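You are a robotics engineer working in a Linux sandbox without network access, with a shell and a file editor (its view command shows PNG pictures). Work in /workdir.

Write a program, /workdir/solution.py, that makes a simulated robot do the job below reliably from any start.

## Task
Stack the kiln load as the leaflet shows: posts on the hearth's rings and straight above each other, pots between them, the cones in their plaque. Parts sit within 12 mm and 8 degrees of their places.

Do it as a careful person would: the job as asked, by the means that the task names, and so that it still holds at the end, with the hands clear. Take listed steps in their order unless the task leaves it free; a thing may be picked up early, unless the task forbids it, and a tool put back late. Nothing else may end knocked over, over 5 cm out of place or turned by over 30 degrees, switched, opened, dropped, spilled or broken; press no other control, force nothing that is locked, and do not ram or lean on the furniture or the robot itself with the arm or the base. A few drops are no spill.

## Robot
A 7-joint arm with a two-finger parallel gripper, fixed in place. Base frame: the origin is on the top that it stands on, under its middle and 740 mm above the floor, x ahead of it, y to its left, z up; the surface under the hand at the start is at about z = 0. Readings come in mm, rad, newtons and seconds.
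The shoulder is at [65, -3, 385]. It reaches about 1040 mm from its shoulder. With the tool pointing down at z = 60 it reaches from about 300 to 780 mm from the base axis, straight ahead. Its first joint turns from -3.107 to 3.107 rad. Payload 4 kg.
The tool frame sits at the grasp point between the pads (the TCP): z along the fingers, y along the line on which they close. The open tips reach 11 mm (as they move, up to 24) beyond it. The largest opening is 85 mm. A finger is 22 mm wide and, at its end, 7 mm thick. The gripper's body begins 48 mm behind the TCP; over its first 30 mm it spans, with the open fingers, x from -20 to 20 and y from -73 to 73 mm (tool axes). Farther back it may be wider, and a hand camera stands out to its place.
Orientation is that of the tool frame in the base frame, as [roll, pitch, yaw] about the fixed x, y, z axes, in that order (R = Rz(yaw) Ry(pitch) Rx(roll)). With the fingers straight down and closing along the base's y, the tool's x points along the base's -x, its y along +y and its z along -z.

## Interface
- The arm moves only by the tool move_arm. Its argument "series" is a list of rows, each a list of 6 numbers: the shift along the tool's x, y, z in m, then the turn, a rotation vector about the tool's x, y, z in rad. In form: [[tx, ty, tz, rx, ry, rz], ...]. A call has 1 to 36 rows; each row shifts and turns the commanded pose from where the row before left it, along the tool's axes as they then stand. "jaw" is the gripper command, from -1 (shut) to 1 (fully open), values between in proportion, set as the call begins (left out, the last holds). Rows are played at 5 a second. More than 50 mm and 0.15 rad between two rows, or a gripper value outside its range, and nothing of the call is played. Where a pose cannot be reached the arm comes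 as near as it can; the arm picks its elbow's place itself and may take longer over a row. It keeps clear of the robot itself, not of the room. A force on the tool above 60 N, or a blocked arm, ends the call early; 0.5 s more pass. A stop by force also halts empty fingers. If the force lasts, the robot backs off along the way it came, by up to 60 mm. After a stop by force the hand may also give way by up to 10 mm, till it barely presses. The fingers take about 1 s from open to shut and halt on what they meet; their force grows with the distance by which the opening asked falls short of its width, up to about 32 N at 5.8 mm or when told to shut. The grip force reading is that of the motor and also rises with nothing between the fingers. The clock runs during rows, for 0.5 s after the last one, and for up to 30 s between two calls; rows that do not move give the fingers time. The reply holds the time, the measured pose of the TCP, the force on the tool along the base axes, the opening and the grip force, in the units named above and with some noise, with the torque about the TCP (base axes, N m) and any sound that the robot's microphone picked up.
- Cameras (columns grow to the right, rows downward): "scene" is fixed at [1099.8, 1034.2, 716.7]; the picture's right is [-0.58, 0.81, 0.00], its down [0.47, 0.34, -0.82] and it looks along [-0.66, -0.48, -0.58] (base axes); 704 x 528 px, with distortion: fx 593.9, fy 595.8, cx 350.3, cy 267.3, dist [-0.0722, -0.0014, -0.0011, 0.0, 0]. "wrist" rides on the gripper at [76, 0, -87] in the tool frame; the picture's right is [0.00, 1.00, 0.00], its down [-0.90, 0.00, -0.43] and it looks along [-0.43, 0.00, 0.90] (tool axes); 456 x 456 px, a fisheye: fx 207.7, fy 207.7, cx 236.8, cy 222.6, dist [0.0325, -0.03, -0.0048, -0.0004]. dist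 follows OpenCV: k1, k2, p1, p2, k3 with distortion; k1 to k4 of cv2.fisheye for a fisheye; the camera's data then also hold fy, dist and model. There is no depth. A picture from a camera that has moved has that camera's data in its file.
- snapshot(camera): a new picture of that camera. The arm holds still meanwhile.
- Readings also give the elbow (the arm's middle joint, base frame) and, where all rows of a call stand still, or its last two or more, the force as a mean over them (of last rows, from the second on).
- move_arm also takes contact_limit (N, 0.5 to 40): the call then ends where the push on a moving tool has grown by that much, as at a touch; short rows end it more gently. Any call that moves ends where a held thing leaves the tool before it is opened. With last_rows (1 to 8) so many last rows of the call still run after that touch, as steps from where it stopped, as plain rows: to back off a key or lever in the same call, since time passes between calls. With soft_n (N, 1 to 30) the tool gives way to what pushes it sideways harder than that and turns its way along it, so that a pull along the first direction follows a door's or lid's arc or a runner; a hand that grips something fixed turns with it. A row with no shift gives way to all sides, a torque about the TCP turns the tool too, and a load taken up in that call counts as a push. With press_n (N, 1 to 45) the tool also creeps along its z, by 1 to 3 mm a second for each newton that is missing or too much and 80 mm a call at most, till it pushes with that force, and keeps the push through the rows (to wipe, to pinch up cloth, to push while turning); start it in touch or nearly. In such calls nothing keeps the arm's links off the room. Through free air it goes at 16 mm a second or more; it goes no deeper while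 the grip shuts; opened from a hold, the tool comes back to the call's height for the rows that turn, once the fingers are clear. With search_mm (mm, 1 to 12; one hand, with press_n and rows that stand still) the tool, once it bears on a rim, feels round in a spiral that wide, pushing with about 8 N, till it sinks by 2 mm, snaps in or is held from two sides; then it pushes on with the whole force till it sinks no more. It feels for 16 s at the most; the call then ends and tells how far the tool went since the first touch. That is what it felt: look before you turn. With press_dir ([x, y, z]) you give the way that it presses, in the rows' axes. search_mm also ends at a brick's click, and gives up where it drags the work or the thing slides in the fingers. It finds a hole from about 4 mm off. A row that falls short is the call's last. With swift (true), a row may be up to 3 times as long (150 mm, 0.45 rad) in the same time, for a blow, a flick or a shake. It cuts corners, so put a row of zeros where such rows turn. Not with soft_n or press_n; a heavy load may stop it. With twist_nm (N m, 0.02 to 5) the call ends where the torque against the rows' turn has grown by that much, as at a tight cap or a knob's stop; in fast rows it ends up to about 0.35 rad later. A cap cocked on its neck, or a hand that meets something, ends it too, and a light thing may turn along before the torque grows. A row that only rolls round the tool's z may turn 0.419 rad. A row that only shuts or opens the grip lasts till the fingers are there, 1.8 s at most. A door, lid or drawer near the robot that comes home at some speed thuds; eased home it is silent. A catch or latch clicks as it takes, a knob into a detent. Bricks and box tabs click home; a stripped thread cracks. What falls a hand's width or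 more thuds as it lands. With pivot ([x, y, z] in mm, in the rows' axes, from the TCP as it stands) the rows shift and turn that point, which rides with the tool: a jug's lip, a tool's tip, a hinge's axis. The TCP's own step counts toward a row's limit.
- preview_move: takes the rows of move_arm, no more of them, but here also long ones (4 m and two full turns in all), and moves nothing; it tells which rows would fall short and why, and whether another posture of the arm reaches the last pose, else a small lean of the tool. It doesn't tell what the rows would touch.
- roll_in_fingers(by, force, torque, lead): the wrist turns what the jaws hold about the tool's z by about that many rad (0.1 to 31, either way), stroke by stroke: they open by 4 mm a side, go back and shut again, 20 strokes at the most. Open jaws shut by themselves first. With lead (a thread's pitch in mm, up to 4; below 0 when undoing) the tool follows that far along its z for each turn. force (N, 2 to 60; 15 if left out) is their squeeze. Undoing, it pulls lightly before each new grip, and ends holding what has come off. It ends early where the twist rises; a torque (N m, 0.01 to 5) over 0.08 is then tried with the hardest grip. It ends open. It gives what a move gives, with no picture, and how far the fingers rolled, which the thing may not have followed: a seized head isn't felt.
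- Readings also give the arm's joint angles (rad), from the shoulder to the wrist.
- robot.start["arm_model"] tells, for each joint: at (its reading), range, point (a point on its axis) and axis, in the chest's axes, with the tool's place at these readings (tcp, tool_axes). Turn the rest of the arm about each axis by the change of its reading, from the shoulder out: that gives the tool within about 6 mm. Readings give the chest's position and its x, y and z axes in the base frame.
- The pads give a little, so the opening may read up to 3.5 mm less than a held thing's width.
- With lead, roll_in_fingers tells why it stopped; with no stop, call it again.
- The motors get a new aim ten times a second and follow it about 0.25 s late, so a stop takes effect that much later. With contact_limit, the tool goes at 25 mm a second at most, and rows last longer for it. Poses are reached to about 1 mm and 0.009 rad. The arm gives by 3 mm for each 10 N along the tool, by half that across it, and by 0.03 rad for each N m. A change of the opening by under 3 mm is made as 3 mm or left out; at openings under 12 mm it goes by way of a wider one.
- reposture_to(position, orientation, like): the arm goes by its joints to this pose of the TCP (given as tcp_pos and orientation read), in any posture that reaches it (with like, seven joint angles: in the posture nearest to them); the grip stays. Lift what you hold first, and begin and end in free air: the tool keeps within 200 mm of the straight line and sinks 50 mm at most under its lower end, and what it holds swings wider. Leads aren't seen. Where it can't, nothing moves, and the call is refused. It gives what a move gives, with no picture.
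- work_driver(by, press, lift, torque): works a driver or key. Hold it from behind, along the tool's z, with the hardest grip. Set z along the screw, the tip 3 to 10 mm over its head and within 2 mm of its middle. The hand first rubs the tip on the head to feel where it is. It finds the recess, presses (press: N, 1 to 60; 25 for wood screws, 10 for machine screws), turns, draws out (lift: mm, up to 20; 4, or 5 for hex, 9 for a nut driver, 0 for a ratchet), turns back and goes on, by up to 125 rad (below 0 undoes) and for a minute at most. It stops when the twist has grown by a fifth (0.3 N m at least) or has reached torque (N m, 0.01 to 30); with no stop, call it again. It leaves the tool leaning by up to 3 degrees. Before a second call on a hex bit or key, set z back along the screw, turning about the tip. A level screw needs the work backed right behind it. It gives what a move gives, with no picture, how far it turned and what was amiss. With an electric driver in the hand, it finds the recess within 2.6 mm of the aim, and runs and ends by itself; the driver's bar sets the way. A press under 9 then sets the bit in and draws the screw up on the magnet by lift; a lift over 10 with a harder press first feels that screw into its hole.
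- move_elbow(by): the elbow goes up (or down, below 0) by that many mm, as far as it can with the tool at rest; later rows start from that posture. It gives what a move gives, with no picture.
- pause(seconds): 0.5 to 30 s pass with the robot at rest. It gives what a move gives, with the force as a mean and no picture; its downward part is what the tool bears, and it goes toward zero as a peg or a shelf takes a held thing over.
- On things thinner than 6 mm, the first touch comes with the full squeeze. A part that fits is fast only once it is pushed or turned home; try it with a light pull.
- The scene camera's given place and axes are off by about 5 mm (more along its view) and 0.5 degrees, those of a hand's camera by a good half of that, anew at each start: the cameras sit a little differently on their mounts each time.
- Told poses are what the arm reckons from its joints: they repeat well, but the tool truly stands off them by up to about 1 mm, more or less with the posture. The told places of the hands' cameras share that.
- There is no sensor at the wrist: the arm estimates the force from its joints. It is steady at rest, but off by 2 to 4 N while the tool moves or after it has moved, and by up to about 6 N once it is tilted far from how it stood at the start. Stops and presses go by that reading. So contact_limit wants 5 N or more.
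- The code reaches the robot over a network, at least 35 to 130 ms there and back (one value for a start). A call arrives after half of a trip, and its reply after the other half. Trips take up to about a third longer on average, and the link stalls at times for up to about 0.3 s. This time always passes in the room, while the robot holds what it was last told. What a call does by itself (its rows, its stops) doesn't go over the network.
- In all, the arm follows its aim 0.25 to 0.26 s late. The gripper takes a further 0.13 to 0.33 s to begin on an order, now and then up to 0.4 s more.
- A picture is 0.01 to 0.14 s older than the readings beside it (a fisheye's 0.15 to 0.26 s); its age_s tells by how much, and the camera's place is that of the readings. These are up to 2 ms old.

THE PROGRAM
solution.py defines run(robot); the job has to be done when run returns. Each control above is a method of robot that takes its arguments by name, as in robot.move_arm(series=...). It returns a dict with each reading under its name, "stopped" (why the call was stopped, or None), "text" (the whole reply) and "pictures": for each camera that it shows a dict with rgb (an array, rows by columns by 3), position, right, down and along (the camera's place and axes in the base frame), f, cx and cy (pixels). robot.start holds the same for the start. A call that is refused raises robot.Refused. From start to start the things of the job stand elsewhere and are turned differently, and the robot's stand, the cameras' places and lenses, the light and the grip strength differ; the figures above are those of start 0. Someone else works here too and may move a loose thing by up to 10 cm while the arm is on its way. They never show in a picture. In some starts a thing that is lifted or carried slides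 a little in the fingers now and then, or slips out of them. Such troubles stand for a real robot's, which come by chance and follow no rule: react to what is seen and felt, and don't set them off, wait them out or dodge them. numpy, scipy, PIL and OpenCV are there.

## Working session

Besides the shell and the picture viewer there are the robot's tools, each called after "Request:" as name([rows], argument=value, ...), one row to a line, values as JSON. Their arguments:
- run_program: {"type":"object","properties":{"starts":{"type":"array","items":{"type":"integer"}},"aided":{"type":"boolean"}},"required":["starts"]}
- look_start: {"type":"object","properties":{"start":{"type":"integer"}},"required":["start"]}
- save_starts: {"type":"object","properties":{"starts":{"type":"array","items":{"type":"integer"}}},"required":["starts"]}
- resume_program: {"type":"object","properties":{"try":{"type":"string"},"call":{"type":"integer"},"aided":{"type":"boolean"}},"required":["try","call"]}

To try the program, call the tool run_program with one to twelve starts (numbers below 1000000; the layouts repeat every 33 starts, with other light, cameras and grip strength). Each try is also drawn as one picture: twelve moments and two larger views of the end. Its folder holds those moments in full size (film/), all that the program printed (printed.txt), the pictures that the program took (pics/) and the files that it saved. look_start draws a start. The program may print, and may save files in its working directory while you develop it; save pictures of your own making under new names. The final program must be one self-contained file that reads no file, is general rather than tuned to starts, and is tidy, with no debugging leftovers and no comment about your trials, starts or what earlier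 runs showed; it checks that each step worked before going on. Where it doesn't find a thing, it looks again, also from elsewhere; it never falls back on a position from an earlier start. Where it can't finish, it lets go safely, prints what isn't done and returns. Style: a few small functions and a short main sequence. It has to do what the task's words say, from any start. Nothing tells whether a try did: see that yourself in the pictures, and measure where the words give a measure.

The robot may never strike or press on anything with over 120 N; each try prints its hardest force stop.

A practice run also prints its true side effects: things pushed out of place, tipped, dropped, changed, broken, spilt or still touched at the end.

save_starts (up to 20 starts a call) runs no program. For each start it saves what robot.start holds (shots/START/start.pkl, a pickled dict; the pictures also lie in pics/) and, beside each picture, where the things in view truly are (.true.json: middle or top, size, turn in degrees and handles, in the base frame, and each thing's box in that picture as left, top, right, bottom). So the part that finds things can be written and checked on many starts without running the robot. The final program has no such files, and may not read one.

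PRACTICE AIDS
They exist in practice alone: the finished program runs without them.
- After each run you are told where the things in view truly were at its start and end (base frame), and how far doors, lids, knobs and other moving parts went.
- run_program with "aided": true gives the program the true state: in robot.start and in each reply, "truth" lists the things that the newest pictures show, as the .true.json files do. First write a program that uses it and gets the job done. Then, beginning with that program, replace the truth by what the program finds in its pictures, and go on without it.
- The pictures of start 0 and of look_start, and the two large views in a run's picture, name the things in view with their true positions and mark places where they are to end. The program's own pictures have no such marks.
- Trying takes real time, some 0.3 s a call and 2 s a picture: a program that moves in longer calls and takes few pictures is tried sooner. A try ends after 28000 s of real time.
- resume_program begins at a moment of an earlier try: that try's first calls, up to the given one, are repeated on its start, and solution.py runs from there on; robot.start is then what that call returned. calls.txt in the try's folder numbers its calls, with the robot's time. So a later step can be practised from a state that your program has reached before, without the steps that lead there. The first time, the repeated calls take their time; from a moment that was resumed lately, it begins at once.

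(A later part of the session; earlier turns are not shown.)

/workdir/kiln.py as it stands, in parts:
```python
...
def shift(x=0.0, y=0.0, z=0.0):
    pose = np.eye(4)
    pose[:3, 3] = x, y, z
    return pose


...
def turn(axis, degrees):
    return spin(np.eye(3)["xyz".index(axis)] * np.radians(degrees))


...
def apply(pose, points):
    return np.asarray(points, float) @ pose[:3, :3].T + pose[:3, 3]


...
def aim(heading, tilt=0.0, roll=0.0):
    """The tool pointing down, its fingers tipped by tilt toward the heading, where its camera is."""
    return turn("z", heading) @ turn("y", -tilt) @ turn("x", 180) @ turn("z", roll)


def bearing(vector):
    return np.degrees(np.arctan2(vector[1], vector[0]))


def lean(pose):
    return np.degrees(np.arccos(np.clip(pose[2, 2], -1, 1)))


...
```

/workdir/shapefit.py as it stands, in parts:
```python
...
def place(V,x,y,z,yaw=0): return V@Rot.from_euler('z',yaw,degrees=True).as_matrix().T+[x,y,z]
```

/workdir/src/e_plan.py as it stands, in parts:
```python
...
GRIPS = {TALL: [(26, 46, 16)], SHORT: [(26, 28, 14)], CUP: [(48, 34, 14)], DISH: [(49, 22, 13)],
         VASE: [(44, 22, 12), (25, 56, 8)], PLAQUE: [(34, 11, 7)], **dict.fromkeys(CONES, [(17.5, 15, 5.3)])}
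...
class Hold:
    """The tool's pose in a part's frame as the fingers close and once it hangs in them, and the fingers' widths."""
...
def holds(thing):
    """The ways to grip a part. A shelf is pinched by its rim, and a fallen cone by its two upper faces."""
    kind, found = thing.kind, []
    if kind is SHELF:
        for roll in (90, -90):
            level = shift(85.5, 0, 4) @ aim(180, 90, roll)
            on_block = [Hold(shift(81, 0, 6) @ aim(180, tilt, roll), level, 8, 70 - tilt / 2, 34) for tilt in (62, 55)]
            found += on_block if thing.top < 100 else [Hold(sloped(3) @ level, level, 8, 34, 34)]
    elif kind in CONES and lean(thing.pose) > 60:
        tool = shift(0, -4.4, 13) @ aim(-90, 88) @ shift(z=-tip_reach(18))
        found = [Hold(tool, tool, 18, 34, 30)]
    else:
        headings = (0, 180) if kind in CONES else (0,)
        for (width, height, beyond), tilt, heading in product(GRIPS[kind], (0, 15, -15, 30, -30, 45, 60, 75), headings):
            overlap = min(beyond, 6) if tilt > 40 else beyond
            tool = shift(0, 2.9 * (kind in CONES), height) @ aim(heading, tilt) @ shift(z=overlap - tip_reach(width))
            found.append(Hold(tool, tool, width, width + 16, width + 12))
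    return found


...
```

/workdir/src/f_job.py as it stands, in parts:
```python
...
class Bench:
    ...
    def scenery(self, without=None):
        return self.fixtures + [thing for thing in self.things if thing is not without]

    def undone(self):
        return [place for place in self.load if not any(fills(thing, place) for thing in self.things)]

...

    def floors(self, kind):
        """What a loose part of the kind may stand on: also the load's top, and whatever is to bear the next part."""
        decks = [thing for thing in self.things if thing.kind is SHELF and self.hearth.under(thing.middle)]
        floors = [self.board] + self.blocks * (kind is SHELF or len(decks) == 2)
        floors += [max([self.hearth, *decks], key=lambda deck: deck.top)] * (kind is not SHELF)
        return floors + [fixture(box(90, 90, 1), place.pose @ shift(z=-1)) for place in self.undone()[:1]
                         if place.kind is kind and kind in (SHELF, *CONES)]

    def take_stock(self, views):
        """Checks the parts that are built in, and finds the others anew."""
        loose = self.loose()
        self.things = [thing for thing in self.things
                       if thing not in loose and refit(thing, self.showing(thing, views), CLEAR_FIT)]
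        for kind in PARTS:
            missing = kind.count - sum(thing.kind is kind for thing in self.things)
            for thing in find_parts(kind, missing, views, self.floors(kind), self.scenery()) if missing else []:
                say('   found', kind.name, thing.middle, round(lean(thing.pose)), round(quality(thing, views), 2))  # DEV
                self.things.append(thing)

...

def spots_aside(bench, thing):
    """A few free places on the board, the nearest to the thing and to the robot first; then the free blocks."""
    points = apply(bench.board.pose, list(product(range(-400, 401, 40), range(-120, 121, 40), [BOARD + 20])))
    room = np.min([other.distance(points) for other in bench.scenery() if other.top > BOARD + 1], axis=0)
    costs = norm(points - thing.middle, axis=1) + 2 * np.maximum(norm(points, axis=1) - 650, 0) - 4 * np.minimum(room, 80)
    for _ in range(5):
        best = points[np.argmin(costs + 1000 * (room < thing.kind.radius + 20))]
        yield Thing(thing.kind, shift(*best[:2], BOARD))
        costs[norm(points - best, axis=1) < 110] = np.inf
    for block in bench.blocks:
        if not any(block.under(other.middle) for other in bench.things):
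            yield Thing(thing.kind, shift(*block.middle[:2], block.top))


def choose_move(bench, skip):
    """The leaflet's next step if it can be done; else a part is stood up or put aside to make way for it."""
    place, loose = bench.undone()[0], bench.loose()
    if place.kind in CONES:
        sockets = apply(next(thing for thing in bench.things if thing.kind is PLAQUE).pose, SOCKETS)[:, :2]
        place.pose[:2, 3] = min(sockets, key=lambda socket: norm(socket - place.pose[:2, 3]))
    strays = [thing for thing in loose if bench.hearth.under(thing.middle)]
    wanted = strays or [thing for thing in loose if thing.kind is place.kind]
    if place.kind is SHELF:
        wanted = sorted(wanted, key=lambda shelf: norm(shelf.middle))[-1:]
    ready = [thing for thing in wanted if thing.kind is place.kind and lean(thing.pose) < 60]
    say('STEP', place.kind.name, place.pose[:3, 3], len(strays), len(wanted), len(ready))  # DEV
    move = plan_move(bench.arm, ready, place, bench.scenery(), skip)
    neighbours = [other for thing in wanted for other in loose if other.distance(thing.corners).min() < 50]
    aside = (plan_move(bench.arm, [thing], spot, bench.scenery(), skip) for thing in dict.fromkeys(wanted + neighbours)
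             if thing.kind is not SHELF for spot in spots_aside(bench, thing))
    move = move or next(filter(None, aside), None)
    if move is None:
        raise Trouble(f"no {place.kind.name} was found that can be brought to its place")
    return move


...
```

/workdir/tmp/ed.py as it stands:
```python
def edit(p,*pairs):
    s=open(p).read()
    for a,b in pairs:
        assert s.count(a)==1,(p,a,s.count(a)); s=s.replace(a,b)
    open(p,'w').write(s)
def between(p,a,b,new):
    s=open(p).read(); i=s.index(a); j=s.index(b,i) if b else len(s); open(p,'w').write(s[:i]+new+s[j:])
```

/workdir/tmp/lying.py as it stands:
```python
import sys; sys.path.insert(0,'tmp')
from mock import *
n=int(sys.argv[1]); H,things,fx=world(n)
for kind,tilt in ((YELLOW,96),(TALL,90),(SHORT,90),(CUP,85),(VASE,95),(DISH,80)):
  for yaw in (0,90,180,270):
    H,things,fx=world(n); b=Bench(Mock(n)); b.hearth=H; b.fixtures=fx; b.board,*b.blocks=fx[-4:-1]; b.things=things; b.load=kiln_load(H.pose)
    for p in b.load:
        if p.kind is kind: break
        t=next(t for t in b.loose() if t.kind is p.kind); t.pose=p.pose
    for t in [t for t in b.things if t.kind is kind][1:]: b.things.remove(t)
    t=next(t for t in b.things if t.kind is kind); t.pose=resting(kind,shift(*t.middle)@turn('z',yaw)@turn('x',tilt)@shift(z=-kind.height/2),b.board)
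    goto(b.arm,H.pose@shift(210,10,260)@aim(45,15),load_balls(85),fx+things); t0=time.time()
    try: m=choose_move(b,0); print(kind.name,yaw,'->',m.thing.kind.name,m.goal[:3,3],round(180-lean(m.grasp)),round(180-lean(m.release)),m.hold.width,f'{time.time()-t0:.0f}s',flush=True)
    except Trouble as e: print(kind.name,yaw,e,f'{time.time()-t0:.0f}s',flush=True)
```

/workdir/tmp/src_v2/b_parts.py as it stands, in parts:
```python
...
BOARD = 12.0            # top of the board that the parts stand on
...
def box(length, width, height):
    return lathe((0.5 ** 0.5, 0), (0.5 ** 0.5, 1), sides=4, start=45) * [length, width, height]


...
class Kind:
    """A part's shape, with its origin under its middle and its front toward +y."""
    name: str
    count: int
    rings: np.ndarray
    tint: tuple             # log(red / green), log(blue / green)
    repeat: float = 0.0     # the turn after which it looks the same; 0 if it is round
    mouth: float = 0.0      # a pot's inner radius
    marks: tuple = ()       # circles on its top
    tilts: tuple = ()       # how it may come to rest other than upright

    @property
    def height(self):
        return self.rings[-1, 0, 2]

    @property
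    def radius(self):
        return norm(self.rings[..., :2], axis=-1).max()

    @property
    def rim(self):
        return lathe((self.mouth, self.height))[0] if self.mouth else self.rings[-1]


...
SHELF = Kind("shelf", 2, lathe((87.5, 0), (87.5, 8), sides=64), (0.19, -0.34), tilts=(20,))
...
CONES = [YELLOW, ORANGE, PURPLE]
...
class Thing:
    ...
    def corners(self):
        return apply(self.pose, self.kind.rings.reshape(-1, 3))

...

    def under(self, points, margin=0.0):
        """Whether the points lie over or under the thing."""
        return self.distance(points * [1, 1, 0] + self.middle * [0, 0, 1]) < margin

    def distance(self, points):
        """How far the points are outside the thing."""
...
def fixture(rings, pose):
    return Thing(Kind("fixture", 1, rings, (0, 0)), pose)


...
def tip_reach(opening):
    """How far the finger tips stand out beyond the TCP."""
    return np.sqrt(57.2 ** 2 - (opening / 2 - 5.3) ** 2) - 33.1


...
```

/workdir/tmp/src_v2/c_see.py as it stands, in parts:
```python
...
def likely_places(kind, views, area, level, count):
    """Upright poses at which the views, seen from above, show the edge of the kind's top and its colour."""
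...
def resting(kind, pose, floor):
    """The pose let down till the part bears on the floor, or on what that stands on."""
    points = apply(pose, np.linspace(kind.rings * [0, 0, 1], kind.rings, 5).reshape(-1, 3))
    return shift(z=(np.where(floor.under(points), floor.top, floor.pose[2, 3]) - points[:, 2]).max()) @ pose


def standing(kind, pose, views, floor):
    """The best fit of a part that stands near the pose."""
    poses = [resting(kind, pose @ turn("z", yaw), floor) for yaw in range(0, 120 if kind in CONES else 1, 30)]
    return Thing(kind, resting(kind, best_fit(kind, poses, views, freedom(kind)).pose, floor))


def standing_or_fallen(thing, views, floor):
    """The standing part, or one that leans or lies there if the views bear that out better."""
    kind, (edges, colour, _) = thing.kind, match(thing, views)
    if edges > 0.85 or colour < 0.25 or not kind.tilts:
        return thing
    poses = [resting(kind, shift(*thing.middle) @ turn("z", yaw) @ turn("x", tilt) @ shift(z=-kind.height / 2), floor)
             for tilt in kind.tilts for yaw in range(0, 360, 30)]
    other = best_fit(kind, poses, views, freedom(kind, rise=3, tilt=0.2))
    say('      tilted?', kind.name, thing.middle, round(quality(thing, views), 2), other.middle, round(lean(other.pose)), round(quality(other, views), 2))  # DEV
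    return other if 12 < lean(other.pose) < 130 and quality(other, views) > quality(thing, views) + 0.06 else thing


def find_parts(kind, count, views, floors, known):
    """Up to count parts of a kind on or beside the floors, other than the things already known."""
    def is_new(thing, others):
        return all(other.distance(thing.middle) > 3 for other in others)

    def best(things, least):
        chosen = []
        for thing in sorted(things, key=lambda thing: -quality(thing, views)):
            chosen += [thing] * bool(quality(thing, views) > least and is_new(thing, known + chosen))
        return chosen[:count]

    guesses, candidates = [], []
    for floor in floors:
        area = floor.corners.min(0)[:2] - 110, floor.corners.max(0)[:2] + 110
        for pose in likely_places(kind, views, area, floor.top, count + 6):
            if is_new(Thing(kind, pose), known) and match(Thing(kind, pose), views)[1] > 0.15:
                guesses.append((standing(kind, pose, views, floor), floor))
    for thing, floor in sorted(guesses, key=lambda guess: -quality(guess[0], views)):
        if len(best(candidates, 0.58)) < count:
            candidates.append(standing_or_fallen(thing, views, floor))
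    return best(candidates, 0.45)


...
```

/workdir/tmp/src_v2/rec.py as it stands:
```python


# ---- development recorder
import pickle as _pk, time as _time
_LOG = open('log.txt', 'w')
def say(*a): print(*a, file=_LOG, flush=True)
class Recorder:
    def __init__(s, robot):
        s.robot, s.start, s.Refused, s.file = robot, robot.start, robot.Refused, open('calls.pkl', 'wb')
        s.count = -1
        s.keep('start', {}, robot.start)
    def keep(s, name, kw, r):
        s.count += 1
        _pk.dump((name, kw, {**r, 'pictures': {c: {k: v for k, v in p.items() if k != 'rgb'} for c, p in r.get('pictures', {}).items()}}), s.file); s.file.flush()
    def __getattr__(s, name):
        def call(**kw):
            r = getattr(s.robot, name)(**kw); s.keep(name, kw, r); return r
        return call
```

```bash
cd /workdir && python - <<'E'
from ed import *
J='src/f_job.py'; P='src/e_plan.py'; S='src/c_see.py'
edit(P,('''    elif kind in CONES and lean(thing.pose) > 60:
        tool = shift(0, -4.4, 13) @ aim(-90, 88) @ shift(z=-tip_reach(18))
        found = [Hold(tool, tool, 18, 34, 30)]
    else:
        headings = (0, 180) if kind in CONES else (0,)
        for (width, height, beyond), tilt, heading in product(GRIPS[kind], (0, 15, -15, 30, -30, 45, 60, 75), headings):
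            overlap = min(beyond, 6) if tilt > 40 else beyond
''','''    elif kind in CONES and thing.fallen:
        for roll in (0, 180):
            tool = shift(0, -4.4, 13) @ aim(-90, 88, roll) @ shift(z=-tip_reach(18))
            found.append(Hold(tool, tool, 18, 34, 30))
    else:
        tilts = (45, 60, 75) + ((90, 115, 135, -65, -90, -115) if thing.fallen else (0, 15, -15, 30, -30))
        for (width, height, beyond), tilt, heading in product(GRIPS[kind], tilts, (0, 180) if kind in CONES else (0,)):
            overlap = min(beyond, 6) if abs(tilt) > 40 else beyond
'''))
edit('src/b_parts.py',('''    def under(self''','''    @property
    def fallen(self):
        return lean(self.pose) > 60

    def under(self'''))
between(J,'def spots_aside(','def choose_move','''def spots_aside(bench, thing):
    """Free places for a part: upright on the board or on a block; for a fallen one also lying, its top toward the robot."""
    kind, points = thing.kind, apply(bench.board.pose, list(product(range(-400, 401, 40), range(-120, 121, 40), [BOARD + 20])))
    room = np.min([other.distance(points) for other in bench.scenery(thing) if other.top > BOARD + 1], axis=0)
    costs = norm(points - thing.middle, axis=1) + 2 * np.maximum(norm(points, axis=1) - 650, 0) - 4 * np.minimum(room, 80)
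    on_board = []
    for _ in range(5):
        best = points[np.argmin(costs + 1000 * (room < kind.radius + 20))]
        on_board.append(shift(*best[:2], BOARD))
        costs[norm(points - best, axis=1) < 110] = np.inf
    on_blocks = [block.pose @ turn("z", yaw) @ shift(0, 15, bench.top_of(block).top - BOARD)
                 for block, yaw in product(bench.blocks, range(0, 360, 90))
                 if all(other.kind is SHELF or not block.under(other.middle) for other in bench.things)]
    lying = [tipped(kind, spot[:3, 3], bearing(spot[:3, 3]) - 90, lean(thing.pose), bench.board) for spot in on_board]
    return [Thing(kind, pose) for pose in on_board + on_blocks + lying * int(thing.fallen)]


''')
between(J,'    def floors(self','    def take_stock','''    def top_of(self, base):
        """The base, or the highest shelf over it."""
        shelves = [thing for thing in self.things if thing.kind is SHELF and base.under(thing.middle)]
        return max([base, *shelves], key=lambda thing: thing.top)

    def floors(self, kind):
        """What a loose part of the kind may be on. Posts and sockets count as a small floor for the part due there."""
        raised = self.blocks if kind is SHELF else [self.top_of(base) for base in (self.hearth, *self.blocks)]
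        due = [place for place in self.undone()[:1] if place.kind is kind and kind in (SHELF, *CONES)]
        return [self.board, *raised, *(fixture(box(50, 50, 1), place.pose @ shift(z=-1)) for place in due)]

''')
edit(J,('lean(thing.pose) < 60]','not thing.fallen]'))
edit(S,('''def standing(kind''','''def tipped(kind, middle, yaw, tilt, floor):
    return resting(kind, shift(*middle) @ turn("z", yaw) @ turn("x", tilt) @ shift(z=-kind.height / 2), floor)


def standing(kind'''),
('''    poses = [resting(kind, shift(*thing.middle) @ turn("z", yaw) @ turn("x", tilt) @ shift(z=-kind.height / 2), floor)
             for tilt in kind.tilts for yaw in range(0, 360, 30)]
''','''    poses = [tipped(kind, thing.middle, yaw, tilt, floor) for tilt in kind.tilts for yaw in range(0, 360, 30)]
'''),
('''        area = floor.corners.min(0)[:2] - 110, floor.corners.max(0)[:2] + 110
        for pose in likely_places(kind, views, area, floor.top, count + 6):
''','''        margin, spare = (110, 6) if floor.top < BOARD + 1 else (kind.radius + 10, 2)
        area = floor.corners.min(0)[:2] - margin, floor.corners.max(0)[:2] + margin
        for pose in likely_places(kind, views, area, floor.top, count + spare):
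'''))
E
./build.sh; sed -i 's/round(180-lean(m.release)),/round(180-lean(m.release)),"goal",round(lean(m.goal)),/' tmp/lying.py;  sed -i 's/m.thing.kind.name,m.goal/m.thing is t,m.goal/' tmp/lying.py
export OMP_NUM_THREADS=1; (timeout 550 python tmp/lying.py 0 > tmp/o1 2>&1 & timeout 550 python tmp/lying.py 3 > tmp/o2 2>&1; wait); paste tmp/o1 tmp/o2;  (python tmp/stock.py 016_start2 016_start6 > tmp/o1 2>&1 &  python tmp/stock.py 016_start4 016_start14 > tmp/o2 2>&1; wait); cat tmp/o1 tmp/o2
```

```text
yellow cone 0 -> False [130. 490.  12.] 15 15 goal 0 17.5 0s	yellow cone 0 -> False [150. 490.  12.] 15 15 goal 0 17.5 0s
yellow cone 90 -> True [ 53.03 519.68  19.76] 8 8 goal 96 18 0s	yellow cone 90 -> True [-53.03 519.68  19.76] 8 8 goal 96 18 0s
yellow cone 180 -> False [130. 530.  12.] 15 15 goal 0 17.5 0s	yellow cone 180 -> True [-53.03 519.68  19.76] 8 8 goal 96 18 0s
yellow cone 270 -> True [ 53.03 519.68  19.76] 8 8 goal 96 18 0s	yellow cone 270 -> True [-53.03 519.68  19.76] 8 8 goal 96 18 0s
tall post 0 -> True [410. 570.  12.] 15 75 goal 0 26 0s	tall post 0 -> True [470. 330.  12.] 30 60 goal 0 26 1s
tall post 90 -> True [570. 330.  12.] 30 60 goal 0 26 0s	tall post 90 -> True [470. 330.  12.] 25 65 goal 0 26 0s
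tall post 180 -> True [410. 570.  12.] 15 75 goal 0 26 1s	tall post 180 -> True [470. 330.  12.] 30 60 goal 0 26 0s
tall post 270 -> True [570. 330.  12.] 30 60 goal 0 26 0s	tall post 270 -> True [470. 330.  12.] 25 65 goal 0 26 0s
short post 0 -> True [100. 395.  60.] 25 65 goal 0 26 2s	short post 0 -> True [685. 380.  52.] 0 90 goal 0 26 4s
short post 90 -> True [100. 395.  60.] 25 65 goal 0 26 1s	short post 90 -> True [685. 380.  52.] 0 90 goal 0 26 2s
short post 180 -> True [100. 395.  60.] 25 65 goal 0 26 2s	short post 180 -> True [685. 380.  52.] 0 90 goal 0 26 3s
short post 270 -> True [100. 395.  60.] 25 65 goal 0 26 2s	short post 270 -> True [685. 380.  52.] 0 90 goal 0 26 3s
cup 0 -> True [610. 330.  12.] 25 60 goal 0 48 0s	cup 0 -> True [550. 330.  12.] 25 60 goal 0 48 0s
cup 90 -> True [800. 365.  60.] 16 90 goal 0 48 1s	cup 90 -> True [550. 330.  12.] 29 60 goal 0 48 0s
cup 180 -> True [610. 330.  12.] 38 60 goal 0 48 0s	cup 180 -> True [550. 330.  12.] 29 60 goal 0 48 0s
cup 270 -> True [610. 330.  12.] 25 60 goal 0 48 0s	cup 270 -> True [550. 330.  12.] 25 60 goal 0 48 0s
vase 0 -> True [610. 330.  12.] 50 45 goal 0 25 0s	vase 0 -> True [510. 490.  12.] 50 45 goal 0 44 0s
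vase 90 -> True [306.73 475.96  36.13] 25 25 goal 95 44 2s	vase 90 -> True [  0. 395.  52.] 30 90 goal 0 25 1s
vase 180 -> True [306.73 475.96  36.13] 25 25 goal 95 44 2s	vase 180 -> True [685. 380.  52.] 30 90 goal 0 44 2s
vase 270 -> True [610. 330.  12.] 50 45 goal 0 25 0s	vase 270 -> True [510. 490.  12.] 50 45 goal 0 44 1s
dish 0 -> True [250. 330.  12.] 24 60 goal 0 49 0s	dish 0 -> True [  0. 395.  60.] 15 75 goal 0 49 1s
dish 90 -> True [250. 330.  12.] 37 45 goal 0 49 0s	dish 90 -> True [150. 330.  12.] 37 45 goal 0 49 0s
dish 180 -> True [250. 330.  12.] 43 45 goal 0 49 0s	dish 180 no dish was found that can be brought to its place 2s
dish 270 -> True [100. 395.  60.] 15 65 goal 0 49 1s	dish 270 -> True [  0. 395.  60.] 5 75 goal 0 49 1s
016_start2 20 54s [450.7  400.66] [('dish', array([183., 274.,  21.]), 39, array([183., 276.,  21.]), 41), ('dish', array([132., 628.,  20.]), 33, array([133., 628.,  20.]), 32)]
016_start6 20 50s [449.16 401.17] []
016_start4 20 49s [450.56 300.22] []
016_start14 20 47s [399.7  399.22] [('dish', array([142., 273.,  20.]), 34, array([142., 274.,  21.]), 37)]
```

```bash
cd /workdir && python - <<'E'
from ed import *
edit('src/e_plan.py',('''shift(0, -4.4, 13) @ aim(-90, 88, roll) @ shift(z=-tip_reach(18))
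            found.append(Hold(tool, tool, 18, 34, 30))''','''shift(0, -2.7, 15) @ aim(-90, 80, roll) @ shift(z=-tip_reach(17))
            found.append(Hold(tool, tool, 17, 34, 30))'''))
E
./build.sh; sed -i 's/^for kind,tilt in (/for kind,tilt in [x for x in (/; s/(DISH,80)):/(DISH,80)) if len(sys.argv)<3 or sys.argv[2] in x[0].name]:/' tmp/lying.py; export OMP_NUM_THREADS=1; (timeout 550 python tmp/lying.py 0 cone > tmp/o1 2>&1 & timeout 550 python tmp/lying.py 3 cone > tmp/o2 2>&1; wait); paste tmp/o1 tmp/o2
```

```text
yellow cone 0 -> False [130. 490.  12.] 15 15 goal 0 17.5 0s	yellow cone 0 -> False [150. 490.  12.] 15 15 goal 0 17.5 0s
yellow cone 90 -> True [800. 395.  52.] 16 80 goal 0 17 0s	yellow cone 90 -> True [  0. 395.  52.] 16 80 goal 0 17 0s
yellow cone 180 -> False [130. 530.  12.] 15 15 goal 0 17.5 0s	yellow cone 180 -> False [150. 490.  12.] 15 15 goal 0 17.5 0s
yellow cone 270 -> True [800. 395.  52.] 16 80 goal 0 17 0s	yellow cone 270 -> True [  0. 395.  52.] 16 80 goal 0 17 0s
```

Request:
run_program(starts=[0,9,11,5,7,3], aided=true)

```text
start 0: the program ran to its end; ended at 950 s after 352 calls; force stops 0; side effects: none; picture: runs/017_start0/film.png
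truly, at the start (base frame, mm): tall kiln post middle [598.0, 325.0, 42.0], turned -180.0 degrees; sake cup middle [745.0, 252.0, 23.0], turned -97.0 degrees; tall kiln post middle [598.0, 400.0, 42.0], turned -180.0 degrees; sake cup middle [668.0, 368.0, 35.0], turned -172.0 degrees; tall kiln post middle [598.0, 475.0, 42.0], turned -180.0 degrees; sake cup middle [663.0, 489.0, 35.0], turned -180.0 degrees; round kiln shelf middle [800.0, 380.0, 56.0], turned -180.0 degrees; short kiln post middle [302.0, 325.0, 32.0], turned 180.0 degrees; sauce dish middle [208.0, 313.0, 26.0], turned -96.0 degrees; short kiln post middle [302.0, 400.0, 32.0], turned 180.0 degrees; sauce dish middle [210.0, 486.0, 26.0], turned -26.0 degrees; short kiln post middle [302.0, 475.0, 32.0], turned -180.0 degrees; sauce dish middle [82.0, 601.0, 26.0], turned 149.0 degrees; round kiln shelf middle [100.0, 380.0, 56.0], turned -180.0 degrees; bud vase middle [706.0, 574.0, 43.0], turned -104.0 degrees; bud vase middle [610.0, 591.0, 43.0], turned 169.0 degrees
truly, at the end (base frame, mm): tall kiln post middle [591.0, 317.0, 25.0], turned 135.0 degrees; sake cup middle [745.0, 252.0, 23.0], turned -97.0 degrees; tall kiln post middle [450.0, 334.0, 78.0], turned -165.0 degrees; sake cup middle [668.0, 368.0, 35.0], turned -172.0 degrees; tall kiln post middle [508.0, 433.0, 78.0], turned -180.0 degrees; sake cup middle [663.0, 489.0, 35.0], turned -180.0 degrees; round kiln shelf middle [800.0, 380.0, 56.0], turned -180.0 degrees; short kiln post middle [302.0, 325.0, 32.0], turned -180.0 degrees; sauce dish middle [208.0, 313.0, 26.0], turned -96.0 degrees; short kiln post middle [302.0, 400.0, 32.0], turned -180.0 degrees; sauce dish middle [210.0, 486.0, 26.0], turned -26.0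 degrees; short kiln post middle [302.0, 475.0, 32.0], turned -180.0 degrees; sauce dish middle [82.0, 601.0, 26.0], turned 149.0 degrees; round kiln shelf middle [100.0, 380.0, 56.0], turned -180.0 degrees; bud vase middle [706.0, 574.0, 43.0], turned -104.0 degrees; bud vase middle [610.0, 591.0, 43.0], turned 169.0 degrees
Looking again: the tall post is not held as it should be.
Looking again: the tall post is not where it was.
Looking again: the tall post is not where it was.
Looking again: no tall post was found that can be brought to its place.
Looking again: the tall post is not where it was.
Looking again: the tall post is not where it was.
Looking again: no tall post was found that can be brought to its place.
Looking again: no tall post was found that can be brought to its place.
Not in place: tall post, cup, cup, cup, shelf, short post, short post, short post, dish, dish, dish, shelf, vase, vase, plaque, yellow cone, orange cone, purple cone.

start 9: the program ran to its end; ended at 787 s after 392 calls; force stops 0; side effects: none; picture: runs/017_start9/film.png
truly, at the start (base frame, mm): tall kiln post middle [598.0, 325.0, 42.0], turned -180.0 degrees; sake cup middle [663.0, 325.0, 35.0], turned 180.0 degrees; tall kiln post middle [598.0, 400.0, 42.0], turned -180.0 degrees; sake cup middle [663.0, 407.0, 35.0], turned -180.0 degrees; tall kiln post middle [598.0, 475.0, 42.0], turned -180.0 degrees; sake cup middle [663.0, 489.0, 35.0], turned -180.0 degrees; round kiln shelf middle [800.0, 380.0, 56.0], turned -180.0 degrees; short kiln post middle [302.0, 325.0, 32.0], turned 180.0 degrees; sauce dish middle [193.0, 287.0, 26.0], turned -83.0 degrees; short kiln post middle [302.0, 400.0, 32.0], turned 180.0 degrees; sauce dish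 middle [390.0, 596.0, 26.0], turned 107.0 degrees; short kiln post middle [302.0, 475.0, 32.0], turned -180.0 degrees; sauce dish middle [237.0, 489.0, 26.0], turned -180.0 degrees; round kiln shelf middle [100.0, 380.0, 56.0], turned -180.0 degrees; bud vase middle [505.0, 571.0, 43.0], turned -13.0 degrees; bud vase middle [645.0, 611.0, 43.0], turned 38.0 degrees
truly, at the end (base frame, mm): tall kiln post middle [450.0, 333.0, 78.0], turned -164.0 degrees; sake cup middle [251.0, 371.0, 35.0], turned 154.0 degrees; tall kiln post middle [536.0, 402.0, 61.0], turned -160.0 degrees; sake cup middle [405.0, 375.0, 71.0], turned 120.0 degrees; tall kiln post middle [393.0, 434.0, 78.0], turned -179.0 degrees; sake cup middle [451.0, 453.0, 71.0], turned 180.0 degrees; round kiln shelf middle [618.0, 411.0, 47.0], turned 79.0 degrees; short kiln post middle [302.0, 325.0, 32.0], turned 180.0 degrees; sauce dish middle [193.0, 287.0, 26.0], turned -83.0 degrees; short kiln post middle [302.0, 400.0, 32.0], turned 180.0 degrees; sauce dish middle [390.0, 596.0, 26.0], turned 107.0 degrees; short kiln post middle [302.0, 475.0, 32.0], turned 180.0 degrees; sauce dish middle [237.0, 489.0, 26.0], turned 180.0 degrees; round kiln shelf middle [100.0, 380.0, 56.0], turned 180.0 degrees; bud vase middle [505.0, 571.0, 43.0], turned -13.0 degrees; bud vase middle [645.0, 611.0, 43.0], turned 38.0 degrees
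Looking again: the cup is not held as it should be.
Looking again: the shelf is not where it was put.
Looking again: a tall post has moved.
Looking again: the tall post is not where it was.
Looking again: the tall post is not where it was.
Looking again: the tall post is not where it was.
Looking again: the tall post is not where it was.
Looking again: the arm fell short.
Not in place: tall post, cup, shelf, short post, short post, short post, dish, dish, dish, shelf, vase, vase, plaque, yellow cone, orange cone, purple cone.

start 11: the program ran to its end; ended at 1203 s after 629 calls; force stops 0; side effects: none; picture: runs/017_start11/film.png
truly, at the start (base frame, mm): tall kiln post middle [598.0, 325.0, 42.0], turned -180.0 degrees; sake cup middle [664.0, 295.0, 35.0], turned 171.0 degrees; tall kiln post middle [598.0, 400.0, 42.0], turned -180.0 degrees; sake cup middle [663.0, 407.0, 35.0], turned -180.0 degrees; tall kiln post middle [598.0, 475.0, 42.0], turned -180.0 degrees; sake cup middle [663.0, 489.0, 35.0], turned -180.0 degrees; round kiln shelf middle [800.0, 380.0, 56.0], turned -180.0 degrees; short kiln post middle [302.0, 325.0, 32.0], turned 180.0 degrees; sauce dish middle [223.0, 305.0, 26.0], turned -84.0 degrees; short kiln post middle [302.0, 400.0, 32.0], turned 180.0 degrees; sauce dish middle [237.0, 407.0, 26.0], turned -180.0 degrees; short kiln post middle [302.0, 475.0, 32.0], turned 180.0 degrees; sauce dish middle [189.0, 610.0, 26.0], turned -7.0 degrees; round kiln shelf middle [100.0, 380.0, 56.0], turned -180.0 degrees; bud vase middle [693.0, 595.0, 43.0], turned 88.0 degrees; bud vase middle [818.0, 525.0, 43.0], turned -55.0 degrees
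truly, at the end (base frame, mm): sake cup middle [408.0, 371.0, 71.0], turned 139.0 degrees; tall kiln post middle [393.0, 436.0, 78.0], turned -166.0 degrees; round kiln shelf middle [450.0, 401.0, 112.0], turned 107.0 degrees; short kiln post middle [391.0, 435.0, 136.0], turned 153.0 degrees; sauce dish middle [403.0, 376.0, 130.0], turned -38.0 degrees; round kiln shelf middle [452.0, 401.0, 160.0], turned 24.0 degrees; bud vase middle [494.0, 376.0, 195.0], turned 133.0 degrees; bud vase middle [404.0, 376.0, 195.0], turned 20.0 degrees; cone plaque middle [449.0, 445.0, 172.0], turned 0.0 degrees; yellow witness cone middle [484.0, 449.0, 204.0], turned -180.0 degrees; orange witness cone middle [449.0, 450.0, 204.0], turned 180.0 degrees; purple witness cone middle [412.0, 450.0, 204.0], turned -180.0 degrees; kiln hearth middle [450.0, 400.0, 30.0], turned -180.0 degrees; kiln ware board middle [450.0, 450.0, 26.0], turned -180.0 degrees; kiln leaflet middle [437.0, 131.0, 133.0], turned 178.0 degrees
Looking again: the tall post is not held as it should be.
Looking again: the arm fell short.
Looking again: a short post has moved.
The kiln load is stacked.

start 5: the program ran to its end; ended at 389 s after 197 calls; force stops 0; side effects: none; picture: runs/017_start5/film.png
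truly, at the start (base frame, mm): tall kiln post middle [598.0, 325.0, 42.0], turned -180.0 degrees; sake cup middle [663.0, 302.0, 35.0], turned -114.0 degrees; tall kiln post middle [598.0, 400.0, 42.0], turned -180.0 degrees; sake cup middle [663.0, 407.0, 35.0], turned 180.0 degrees; tall kiln post middle [598.0, 475.0, 42.0], turned -180.0 degrees; sake cup middle [663.0, 489.0, 35.0], turned 180.0 degrees; round kiln shelf middle [800.0, 380.0, 56.0], turned -180.0 degrees; short kiln post middle [302.0, 325.0, 32.0], turned 180.0 degrees; sauce dish middle [167.0, 273.0, 20.0], turned -8.0 degrees; short kiln post middle [302.0, 400.0, 32.0], turned 180.0 degrees; sauce dish middle [237.0, 407.0, 26.0], turned -180.0 degrees; short kiln post middle [302.0, 475.0, 32.0], turned 180.0 degrees; sauce dish middle [237.0, 489.0, 26.0], turned -180.0 degrees; round kiln shelf middle [100.0, 380.0, 56.0], turned -180.0 degrees; bud vase middle [681.0, 595.0, 43.0], turned 82.0 degrees; bud vase middle [531.0, 593.0, 43.0], turned -49.0 degrees
truly, at the end (base frame, mm): tall kiln post middle [450.0, 335.0, 78.0], turned -165.0 degrees; sake cup middle [450.0, 454.0, 71.0], turned -99.0 degrees; tall kiln post middle [507.0, 435.0, 78.0], turned -180.0 degrees; sake cup middle [464.0, 406.0, 70.0], turned 120.0 degrees; tall kiln post middle [392.0, 435.0, 78.0], turned 180.0 degrees; sake cup middle [663.0, 489.0, 35.0], turned -180.0 degrees; round kiln shelf middle [800.0, 380.0, 56.0], turned -180.0 degrees; short kiln post middle [302.0, 325.0, 32.0], turned 180.0 degrees; sauce dish middle [167.0, 273.0, 20.0], turned -8.0 degrees; short kiln post middle [302.0, 400.0, 32.0], turned -180.0 degrees; sauce dish middle [237.0, 407.0, 26.0], turned -180.0 degrees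; short kiln post middle [302.0, 475.0, 32.0], turned -180.0 degrees; sauce dish middle [237.0, 489.0, 26.0], turned -180.0 degrees; round kiln shelf middle [100.0, 380.0, 56.0], turned -180.0 degrees; bud vase middle [681.0, 595.0, 43.0], turned 82.0 degrees; bud vase middle [531.0, 593.0, 43.0], turned -49.0 degrees
Looking again: the cup is not held as it should be.
Looking again: no cup was found that can be brought to its place.
Looking again: no cup was found that can be brought to its place.
Looking again: no cup was found that can be brought to its place.
Looking again: no cup was found that can be brought to its place.
Not in place: cup, cup, shelf, short post, short post, short post, dish, dish, dish, shelf, vase, vase, plaque, yellow cone, orange cone, purple cone.

start 7: the program ran to its end; ended at 981 s after 529 calls; force stops 0; side effects: none; picture: runs/017_start7/film.png
truly, at the start (base frame, mm): tall kiln post middle [598.0, 325.0, 42.0], turned -180.0 degrees; sake cup middle [663.0, 325.0, 35.0], turned 180.0 degrees; tall kiln post middle [607.0, 395.0, 42.0], turned -150.0 degrees; sake cup middle [663.0, 407.0, 35.0], turned -180.0 degrees; tall kiln post middle [598.0, 475.0, 42.0], turned -180.0 degrees; sake cup middle [663.0, 489.0, 35.0], turned -180.0 degrees; round kiln shelf middle [800.0, 380.0, 56.0], turned -180.0 degrees; short kiln post middle [307.0, 316.0, 32.0], turned 133.0 degrees; sauce dish middle [216.0, 330.0, 26.0], turned 53.0 degrees; short kiln post middle [302.0, 400.0, 32.0], turned 180.0 degrees; sauce dish middle [237.0, 407.0, 26.0], turned -180.0 degrees; short kiln post middle [302.0, 475.0, 32.0], turned -180.0 degrees; sauce dish middle [237.0, 489.0, 26.0], turned -180.0 degrees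; round kiln shelf middle [100.0, 380.0, 56.0], turned -180.0 degrees; bud vase middle [572.0, 587.0, 43.0], turned -34.0 degrees; bud vase middle [655.0, 591.0, 43.0], turned -163.0 degrees
truly, at the end (base frame, mm): tall kiln post middle [393.0, 434.0, 78.0], turned -157.0 degrees; round kiln shelf middle [450.0, 402.0, 112.0], turned -159.0 degrees; short kiln post middle [393.0, 435.0, 136.0], turned 118.0 degrees; sauce dish middle [406.0, 376.0, 130.0], turned 165.0 degrees; round kiln shelf middle [450.0, 399.0, 160.0], turned 29.0 degrees; bud vase middle [495.0, 374.0, 195.0], turned -50.0 degrees; bud vase middle [406.0, 373.0, 195.0], turned -119.0 degrees; cone plaque middle [450.0, 444.0, 172.0], turned -180.0 degrees; yellow witness cone middle [487.0, 449.0, 204.0], turned 180.0 degrees; orange witness cone middle [449.0, 447.0, 204.0], turned 180.0 degrees; purple witness cone middle [415.0, 447.0, 204.0], turned 180.0 degrees; kiln hearth middle [450.0, 400.0, 30.0], turned 180.0 degrees; kiln ware board middle [450.0, 450.0, 26.0], turned -180.0 degrees; kiln leaflet middle [492.0, 113.0, 133.0], turned -178.0 degrees
Looking again: the tall post did not come to stand.
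Looking again: the vase is not held as it should be.
The kiln load is stacked.

start 3: the program ran to its end; ended at 1117 s after 602 calls; force stops 0; side effects: none; picture: runs/017_start3/film.png
truly, at the start (base frame, mm): tall kiln post middle [498.0, 325.0, 42.0], turned -180.0 degrees; sake cup middle [563.0, 325.0, 35.0], turned 180.0 degrees; tall kiln post middle [498.0, 400.0, 42.0], turned -180.0 degrees; sake cup middle [567.0, 468.0, 35.0], turned -13.0 degrees; tall kiln post middle [498.0, 475.0, 42.0], turned -180.0 degrees; sake cup middle [628.0, 250.0, 23.0], turned 175.0 degrees; round kiln shelf middle [700.0, 380.0, 56.0], turned -180.0 degrees; short kiln post middle [202.0, 325.0, 32.0], turned 180.0 degrees; sauce dish middle [111.0, 326.0, 26.0], turned 93.0 degrees; short kiln post middle [202.0, 400.0, 32.0], turned 180.0 degrees; sauce dish middle [137.0, 407.0, 26.0], turned -180.0 degrees; short kiln post middle [202.0, 475.0, 32.0], turned -180.0 degrees; sauce dish middle [282.0, 590.0, 26.0], turned -83.0 degrees; round kiln shelf middle [0.0, 380.0, 56.0], turned -180.0 degrees; bud vase middle [569.0, 600.0, 43.0], turned -134.0 degrees; bud vase middle [725.0, 561.0, 43.0], turned -36.0 degrees
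truly, at the end (base frame, mm): tall kiln post middle [351.0, 334.0, 78.0], turned -165.0 degrees; sake cup middle [396.0, 373.0, 71.0], turned -135.0 degrees; tall kiln post middle [409.0, 434.0, 78.0], turned -179.0 degrees; round kiln shelf middle [352.0, 400.0, 112.0], turned 101.0 degrees; short kiln post middle [408.0, 434.0, 136.0], turned 165.0 degrees; round kiln shelf middle [351.0, 400.0, 160.0], turned 5.0 degrees; bud vase middle [395.0, 372.0, 195.0], turned -134.0 degrees; bud vase middle [306.0, 374.0, 195.0], turned 46.0 degrees; cone plaque middle [350.0, 444.0, 172.0], turned 180.0 degrees; yellow witness cone middle [-30.0, 509.0, 15.0], turned -31.0 degrees; orange witness cone middle [75.0, 543.0, 42.0], turned 180.0 degrees; purple witness cone middle [154.0, 490.0, 42.0], turned 60.0 degrees; kiln hearth middle [350.0, 400.0, 30.0], turned -180.0 degrees; kiln leaflet middle [345.0, 126.0, 133.0], turned 172.0 degrees; kiln ware board middle [350.0, 450.0, 26.0], turned 180.0 degrees; orange t-shirt middle [932.0, 236.0, 32.0], its own corners (two of the hem, then the upper outer ends) [[1011.0, 241.0, 1.0], [939.0, 231.0, 1.0], [882.0, 334.0, 1.0], [987.0, 159.0, 1.0]], the middle of its top edge [848.0, 258.0, 5.0], 21% lying open
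Looking again: the vase is not where it was.
Looking again: the plaque is not held as it should be.
Looking again: the yellow cone is not held as it should be.
Looking again: the fingers missed the yellow cone.
Looking again: no yellow cone was found that can be brought to its place.
Looking again: no yellow cone was found that can be brought to its place.
Looking again: no yellow cone was found that can be brought to its place.
Looking again: the fingers missed the yellow cone.
Looking again: no yellow cone was found that can be brought to its place.
Not in place: yellow cone, orange cone, purple cone.
```

```bash
cd /workdir; sed -n '/^DROP/,$p' runs/017_start9/log.txt | grep -vE "picture|options|lifted|found (dish|vase|shelf|plaque|.* cone|short)|tilted. (.* cone|plaque|vase|dish|short)" | head -70 | cut -c1-140
```

```text
TROUBLE the cup is not held as it should be 85
   refit tall post [-0.01  0.9   0.  ] 0.0 [0.79 0.92 3.  ] [394.46 435.28  48.  ]
   refit tall post [-0.32  0.31  0.  ] 0.0 [0.81 0.91 3.  ] [509.74 434.5   48.  ]
   refit tall post [-0.05 -0.06  0.  ] 0.0 [0.75 0.94 4.  ] [451.64 334.01  48.  ]
      tilted? cup [663.83 328.66  35.  ] 0.58 [665.92 326.72  35.59] 82 0.92
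   found cup [664.14 489.54  35.  ] 0 0.94
   found cup [664.63 407.52  35.  ] 0 0.94
   found cup [665.92 326.72  35.59] 82 0.92
STEP cup [450.98 454.12  48.  ] 0 3 2
   from cup [664.14 489.54  12.  ] to [450.98 454.12  48.  ] tilt 15 15 width 48
   refit cup [-0.21 -0.77  0.  ] 0.0 [0.97 0.97 1.  ] [663.93 488.77  12.  ]
   refit cup [0.43 0.04 0.  ] 0.0 [0.97 0.97 1.  ] [664.36 488.81  12.  ]
   grip 47.7 25.7 [-0.7, -1.0, -0.7] [ 0.1   0.14 -0.26]
   touch [-0.12  0.08  0.28] [-2.1, -1.0, 0.3] True 47.7
   refit cup [ 0.58 -0.71  0.  ] 0.0 [0.96 0.96 1.  ] [451.56 453.41  48.  ]
STEP cup [405.35 375.39  48.  ] 0 2 1
   from cup [664.63 407.52  12.  ] to [405.35 375.39  48.  ] tilt 15 15 width 48
   refit cup [-0.94 -0.43  0.  ] 0.0 [0.97 0.98 1.  ] [663.69 407.1   12.  ]
   refit cup [-0.06 -0.17  0.  ] 0.0 [0.96 0.97 1.  ] [663.63 406.92  12.  ]
   grip 47.7 25.9 [-1.0, -0.5, -0.3] [-0.37 -0.38 -0.29]
   touch [-0.25 -0.05  0.18] [0.5, -2.0, 0.1] True 47.7
   refit cup [0.   0.21 0.  ] 0.0 [0.96 0.96 1.  ] [405.35 375.6   48.  ]
STEP cup [496.34 375.24  48.  ] 0 1 0
   from cup [688.69 327.52  32.43] to [610.77 331.31  12.  ] tilt 37 45 width 48
   refit cup [ 0.98 -0.74  0.27] 1.5 [0.95 0.96 2.  ] [689.67 326.78  32.7 ]
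   refit cup [ 1.76  3.15 -0.4 ] 4.3 [0.95 0.98 1.  ] [691.43 329.93  32.3 ]
   grip 48.5 25.2 [-1.0, -1.2, 1.1] [ 0.36 -0.24 -0.39]
   touch [ 0.72  1.35 -1.78] [-0.7, 0.3, 2.4] True 48.5
   refit cup [0.56 2.86 0.  ] 0.0 [0.96 0.94 1.  ] [611.33 334.17  12.  ]
STEP cup [496.34 375.24  48.  ] 0 1 1
   from cup [611.33 334.17  12.  ] to [496.34 375.24  48.  ] tilt 0 0 width 48
   refit cup [-0.74  0.46  0.  ] 0.0 [0.97 0.95 1.  ] [610.59 334.64  12.  ]
   refit cup [ 0.09 -0.12  0.  ] 0.0 [0.97 0.9  1.  ] [610.68 334.52  12.  ]
   grip 46.7 25.8 [-0.4, -1.2, -0.4] [ 0.22 -0.34 -0.54]
   touch [0.06 0.06 0.44] [0.2, -1.5, 0.9] True 46.7
   refit cup [ 0.47 -1.33  0.  ] 0.0 [0.95 0.94 1.  ] [496.81 373.91  48.  ]
STEP shelf [450.89 401.58 108.  ] 0 1 1
   from shelf [801.08 381.21  52.  ] to [450.89 401.58 108.  ] tilt 62 86 width 8
   refit shelf [-0.32 -0.39  0.  ] 0.0 [0.9  0.93 0.91] [800.76 380.82  52.  ]
   grip 21.3 25.6 [-0.5, -0.9, 5.2] [ 0.65 -5.14 -1.41]
   touch [ 0.13  0.34 -4.64] [-1.8, -0.1, 4.6] False 8.0
   refit shelf [-0.64 -3.77  0.  ] 0.0 [0.17 0.38 1.  ] [450.25 397.81 108.  ]
TROUBLE the shelf is not where it was put 217
   refit shelf [-0.42 -2.26  0.  ] 0.0 [0.16 0.41 3.38] [450.47 399.33 108.  ]
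      tilted? shelf [617.57 408.36  16.  ] 0.44 [618.94 411.58  47.11] 21 0.92
STEP shelf [450.89 401.58 108.  ] 0 1 1
   from shelf [617.59 411.1   43.37] to [450.89 401.58 108.  ] tilt 41 86 width 8
   refit shelf [0.07 0.46 0.14] 4.1 [0.94 0.93 1.89] [617.67 411.56  43.51]
   refit tall post [ 1.82 -1.39  0.  ] 0.0 [-0.19  0.51  0.83] [511.56 433.12  48.  ]
TROUBLE a tall post has moved 240
   refit tall post [ 0.14 -0.31  0.  ] 0.0 [0.8  0.92 3.  ] [394.6  434.96  48.  ]
   refit tall post [-1.7   0.51  0.  ] 0.0 [-0.03  0.7   3.  ] [508.04 435.02  48.  ]
   refit tall post [-0.14  0.    0.  ] 0.0 [0.52 0.77 4.  ] [451.5  334.01  48.  ]
   refit cup [0.26 0.28 0.  ] 0.0 [0.95 0.9  3.  ] [451.83 453.69  48.  ]
   refit cup [ 0.85 -0.44  0.  ] 0.0 [0.93 0.89 3.47] [406.21 375.17  48.  ]
   refit cup [1.53 0.1  0.  ] 0.0 [-0.06  0.48  4.  ] [498.34 374.01  48.  ]
      tilted? shelf [617.64 408.51  16.  ] 0.44 [619.18 411.52  46.87] 21 0.92
   found cup [477.9  360.76  71.  ] 0 0.93
      tilted? tall post [312.8  475.61  42.  ] 0.43 [311.98 476.01  25.6 ] 67 0.33
      tilted? tall post [313.89 334.71  42.  ] 0.3 [314.95 334.86  29.25] 75 0.24
      tilted? tall post [407.51 457.53  78.  ] 0.29 [408.93 460.86  58.31] 85 0.23
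      tilted? tall post [193.33 342.8   90.  ] 0.24 [194.26 343.54  61.36] 90 0.18
      tilted? tall post [170.86 363.38  90.  ] 0.16 [172.62 362.29  72.01] 82 0.14
      tilted? tall post [760.96 409.08  82.  ] 0.16 [766.69 410.32  28.67] 97 0.22
      tilted? tall post [145.12 346.64  90.  ] 0.1 [150.07 342.63  71.54] 92 0.12
      tilted? tall post [769.98 373.2   82.  ] 0.07 [773.47 380.98  61.45] 99 0.46
      tilted? tall post [677.37 642.7   30.  ] 0.04 [678.9  644.75  24.14] 87 0.11
      tilted? tall post [825.73 371.04  82.  ] 0.0 [836.47 374.31  66.84] 96 0.14
   found tall post [773.47 380.98  61.45] 99 0.46
STEP tall post [508.54 434.74  48.  ] 1 1 0
```

```bash
cd /workdir && sed -n '/^DROP/,$p' runs/017_start0/log.txt | grep -vE "picture|options|lifted|found (cup|dish|vase|shelf|plaque|.* cone|short)|tilted. (.* cone|plaque|vase|dish|short|cup)|grip|touch" | head -60 | cut -c1-140
```

```text
TROUBLE the tall post is not held as it should be 31
      tilted? tall post [734.55 292.22  82.  ] 0.27 [731.72 297.8   72.78] 89 0.18
      tilted? tall post [351.16 240.07  30.  ] 0.26 [350.46 239.51  11.76] 80 0.31
      tilted? tall post [176.36 336.44  90.  ] 0.15 [174.84 343.37  68.32] 68 0.21
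      tilted? tall post [200.22 355.79  82.  ] 0.15 [198.01 353.31  57.43] 95 0.22
      tilted? tall post [164.07 358.83  90.  ] 0.13 [167.97 354.18  69.47] 75 0.19
      tilted? tall post [142.51 343.96  90.  ] 0.13 [141.99 335.72  71.86] 96 0.15
      tilted? tall post [694.88 274.63  42.  ] 0.12 [694.19 275.01  19.01] 83 0.24
      tilted? tall post [554.95 410.86  78.  ] 0.09 [556.57 412.98  60.66] 85 0.15
      tilted? tall post [152.78 472.1   82.  ] 0.09 [151.47 471.37  64.17] 90 0.17
      tilted? tall post [894.47 364.22  90.  ] 0.08 [891.39 366.18  71.75] 101 0.3
      tilted? tall post [360.04 323.06  42.  ] 0.06 [362.79 328.82  31.74] 91 0.23
      tilted? tall post [853.03 359.17  90.  ] 0.03 [853.71 357.05  74.88] 92 0.16
      tilted? tall post [827.57 363.1   90.  ] 0.0 [827.93 353.48  71.94] 90 0.16
      tilted? tall post [352.31 439.01  42.  ] -0.02 [349.09 437.14  35.16] 88 0.21
      tilted? tall post [547.89 473.21  42.  ] -0.05 [548.98 470.09  29.68] 89 0.16
      tilted? tall post [363.02 292.74  42.  ] -0.12 [359.71 283.48  24.45] 102 0.29
   found tall post [596.54 474.17  42.  ] 0 0.88
   found tall post [596.66 399.36  42.  ] 0 0.87
      tilted? tall post [297.53 399.86  42.  ] 0.46 [306.73 402.39  21.87] 90 0.22
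      tilted? tall post [293.98 334.68  42.  ] 0.27 [294.26 335.56  24.26] 84 0.22
      tilted? tall post [349.24 240.89  30.  ] 0.26 [350.17 240.91  13.38] 103 0.32
      tilted? tall post [311.49 239.24  30.  ] 0.19 [306.1  242.84  14.09] 101 0.34
      tilted? tall post [554.6  411.25  78.  ] 0.14 [554.1  412.6   65.55] 101 0.11
      tilted? tall post [702.86 315.67  82.  ] 0.13 [700.81 317.89  65.25] 95 0.12
      tilted? tall post [174.29 352.71  90.  ] 0.12 [169.35 350.16  65.48] 95 0.22
      tilted? tall post [174.24 413.25  90.  ] 0.1 [171.39 410.97  64.1 ] 101 0.21
      tilted? tall post [ 90.65 450.76  90.  ] 0.1 [ 83.88 450.41  64.08] 101 0.3
      tilted? tall post [848.13 362.77  90.  ] 0.09 [846.84 359.89  73.05] 99 0.14
      tilted? tall post [202.81 355.33  82.  ] 0.08 [200.14 354.36  60.1 ] 97 0.13
      tilted? tall post [869.75 317.1   90.  ] 0.07 [871.24 317.31  69.4 ] 90 0.31
      tilted? tall post [356.74 436.09  78.  ] 0.06 [357.51 435.92  59.94] 88 0.1
      tilted? tall post [142.7  341.53  90.  ] 0.06 [141.36 335.11  70.2 ] 102 0.12
      tilted? tall post [363.68 323.77  42.  ] 0.06 [364.34 326.29  33.15] 92 0.2
      tilted? tall post [503.03 458.35  78.  ] 0.04 [504.31 455.97  59.97] 103 0.24
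      tilted? tall post [818.79 350.95  90.  ] 0.03 [826.62 345.96  76.53] 98 0.14
      tilted? tall post [834.23 331.03  90.  ] -0.01 [832.34 336.38  78.94] 82 0.17
      tilted? tall post [550.26 471.02  42.  ] -0.04 [548.88 470.23  29.98] 91 0.18
   found tall post [596.61 399.42  42.  ] 0 0.88
   found tall post [596.53 474.2   42.  ] 0 0.88
   found tall post [297.53 399.86  42.  ] 0 0.46
STEP tall post [448.69 333.01  48.  ] 0 3 3
   from tall post [297.53 399.86  12.  ] to [448.69 333.01  48.  ] tilt 0 0 width 26
   refit tall post [ 2.62 -1.01  0.  ] 0.0 [0.32 0.39 1.  ] [300.16 398.85  12.  ]
TROUBLE the tall post is not where it was 71
      tilted? tall post [735.04 291.47  82.  ] 0.27 [733.49 296.92  71.43] 87 0.16
      tilted? tall post [351.12 240.    30.  ] 0.25 [351.52 241.14  13.84] 83 0.29
      tilted? tall post [200.27 355.12  82.  ] 0.18 [197.27 351.34  57.43] 96 0.24
      tilted? tall post [176.95 337.3   90.  ] 0.16 [174.72 342.84  68.41] 69 0.18
      tilted? tall post [142.07 343.56  90.  ] 0.14 [142.15 334.42  71.62] 96 0.15
      tilted? tall post [552.98 411.13  78.  ] 0.12 [554.53 408.59  54.57] 80 0.16
      tilted? tall post [172.7  365.03  90.  ] 0.09 [171.82 359.9   62.99] 97 0.28
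      tilted? tall post [153.02 472.03  82.  ] 0.09 [152.38 471.9   64.81] 96 0.22
      tilted? tall post [359.63 324.1   42.  ] 0.08 [362.15 329.98  32.25] 90 0.22
      tilted? tall post [895.26 364.67  90.  ] 0.08 [894.13 367.47  71.26] 102 0.27
      tilted? tall post [727.82 310.93  90.  ] 0.02 [727.11 308.52  65.4 ] 95 0.12
      tilted? tall post [828.21 362.97  90.  ] 0.01 [830.84 350.54  71.96] 87 0.16
      tilted? tall post [349.54 438.93  42.  ] -0.01 [349.57 438.22  34.97] 91 0.22
      tilted? tall post [318.09 245.33  30.  ] -0.02 [316.57 242.71  12.14] 93 0.17
      tilted? tall post [548.18 474.2   42.  ] -0.03 [551.82 466.24  28.94] 92 0.16
```

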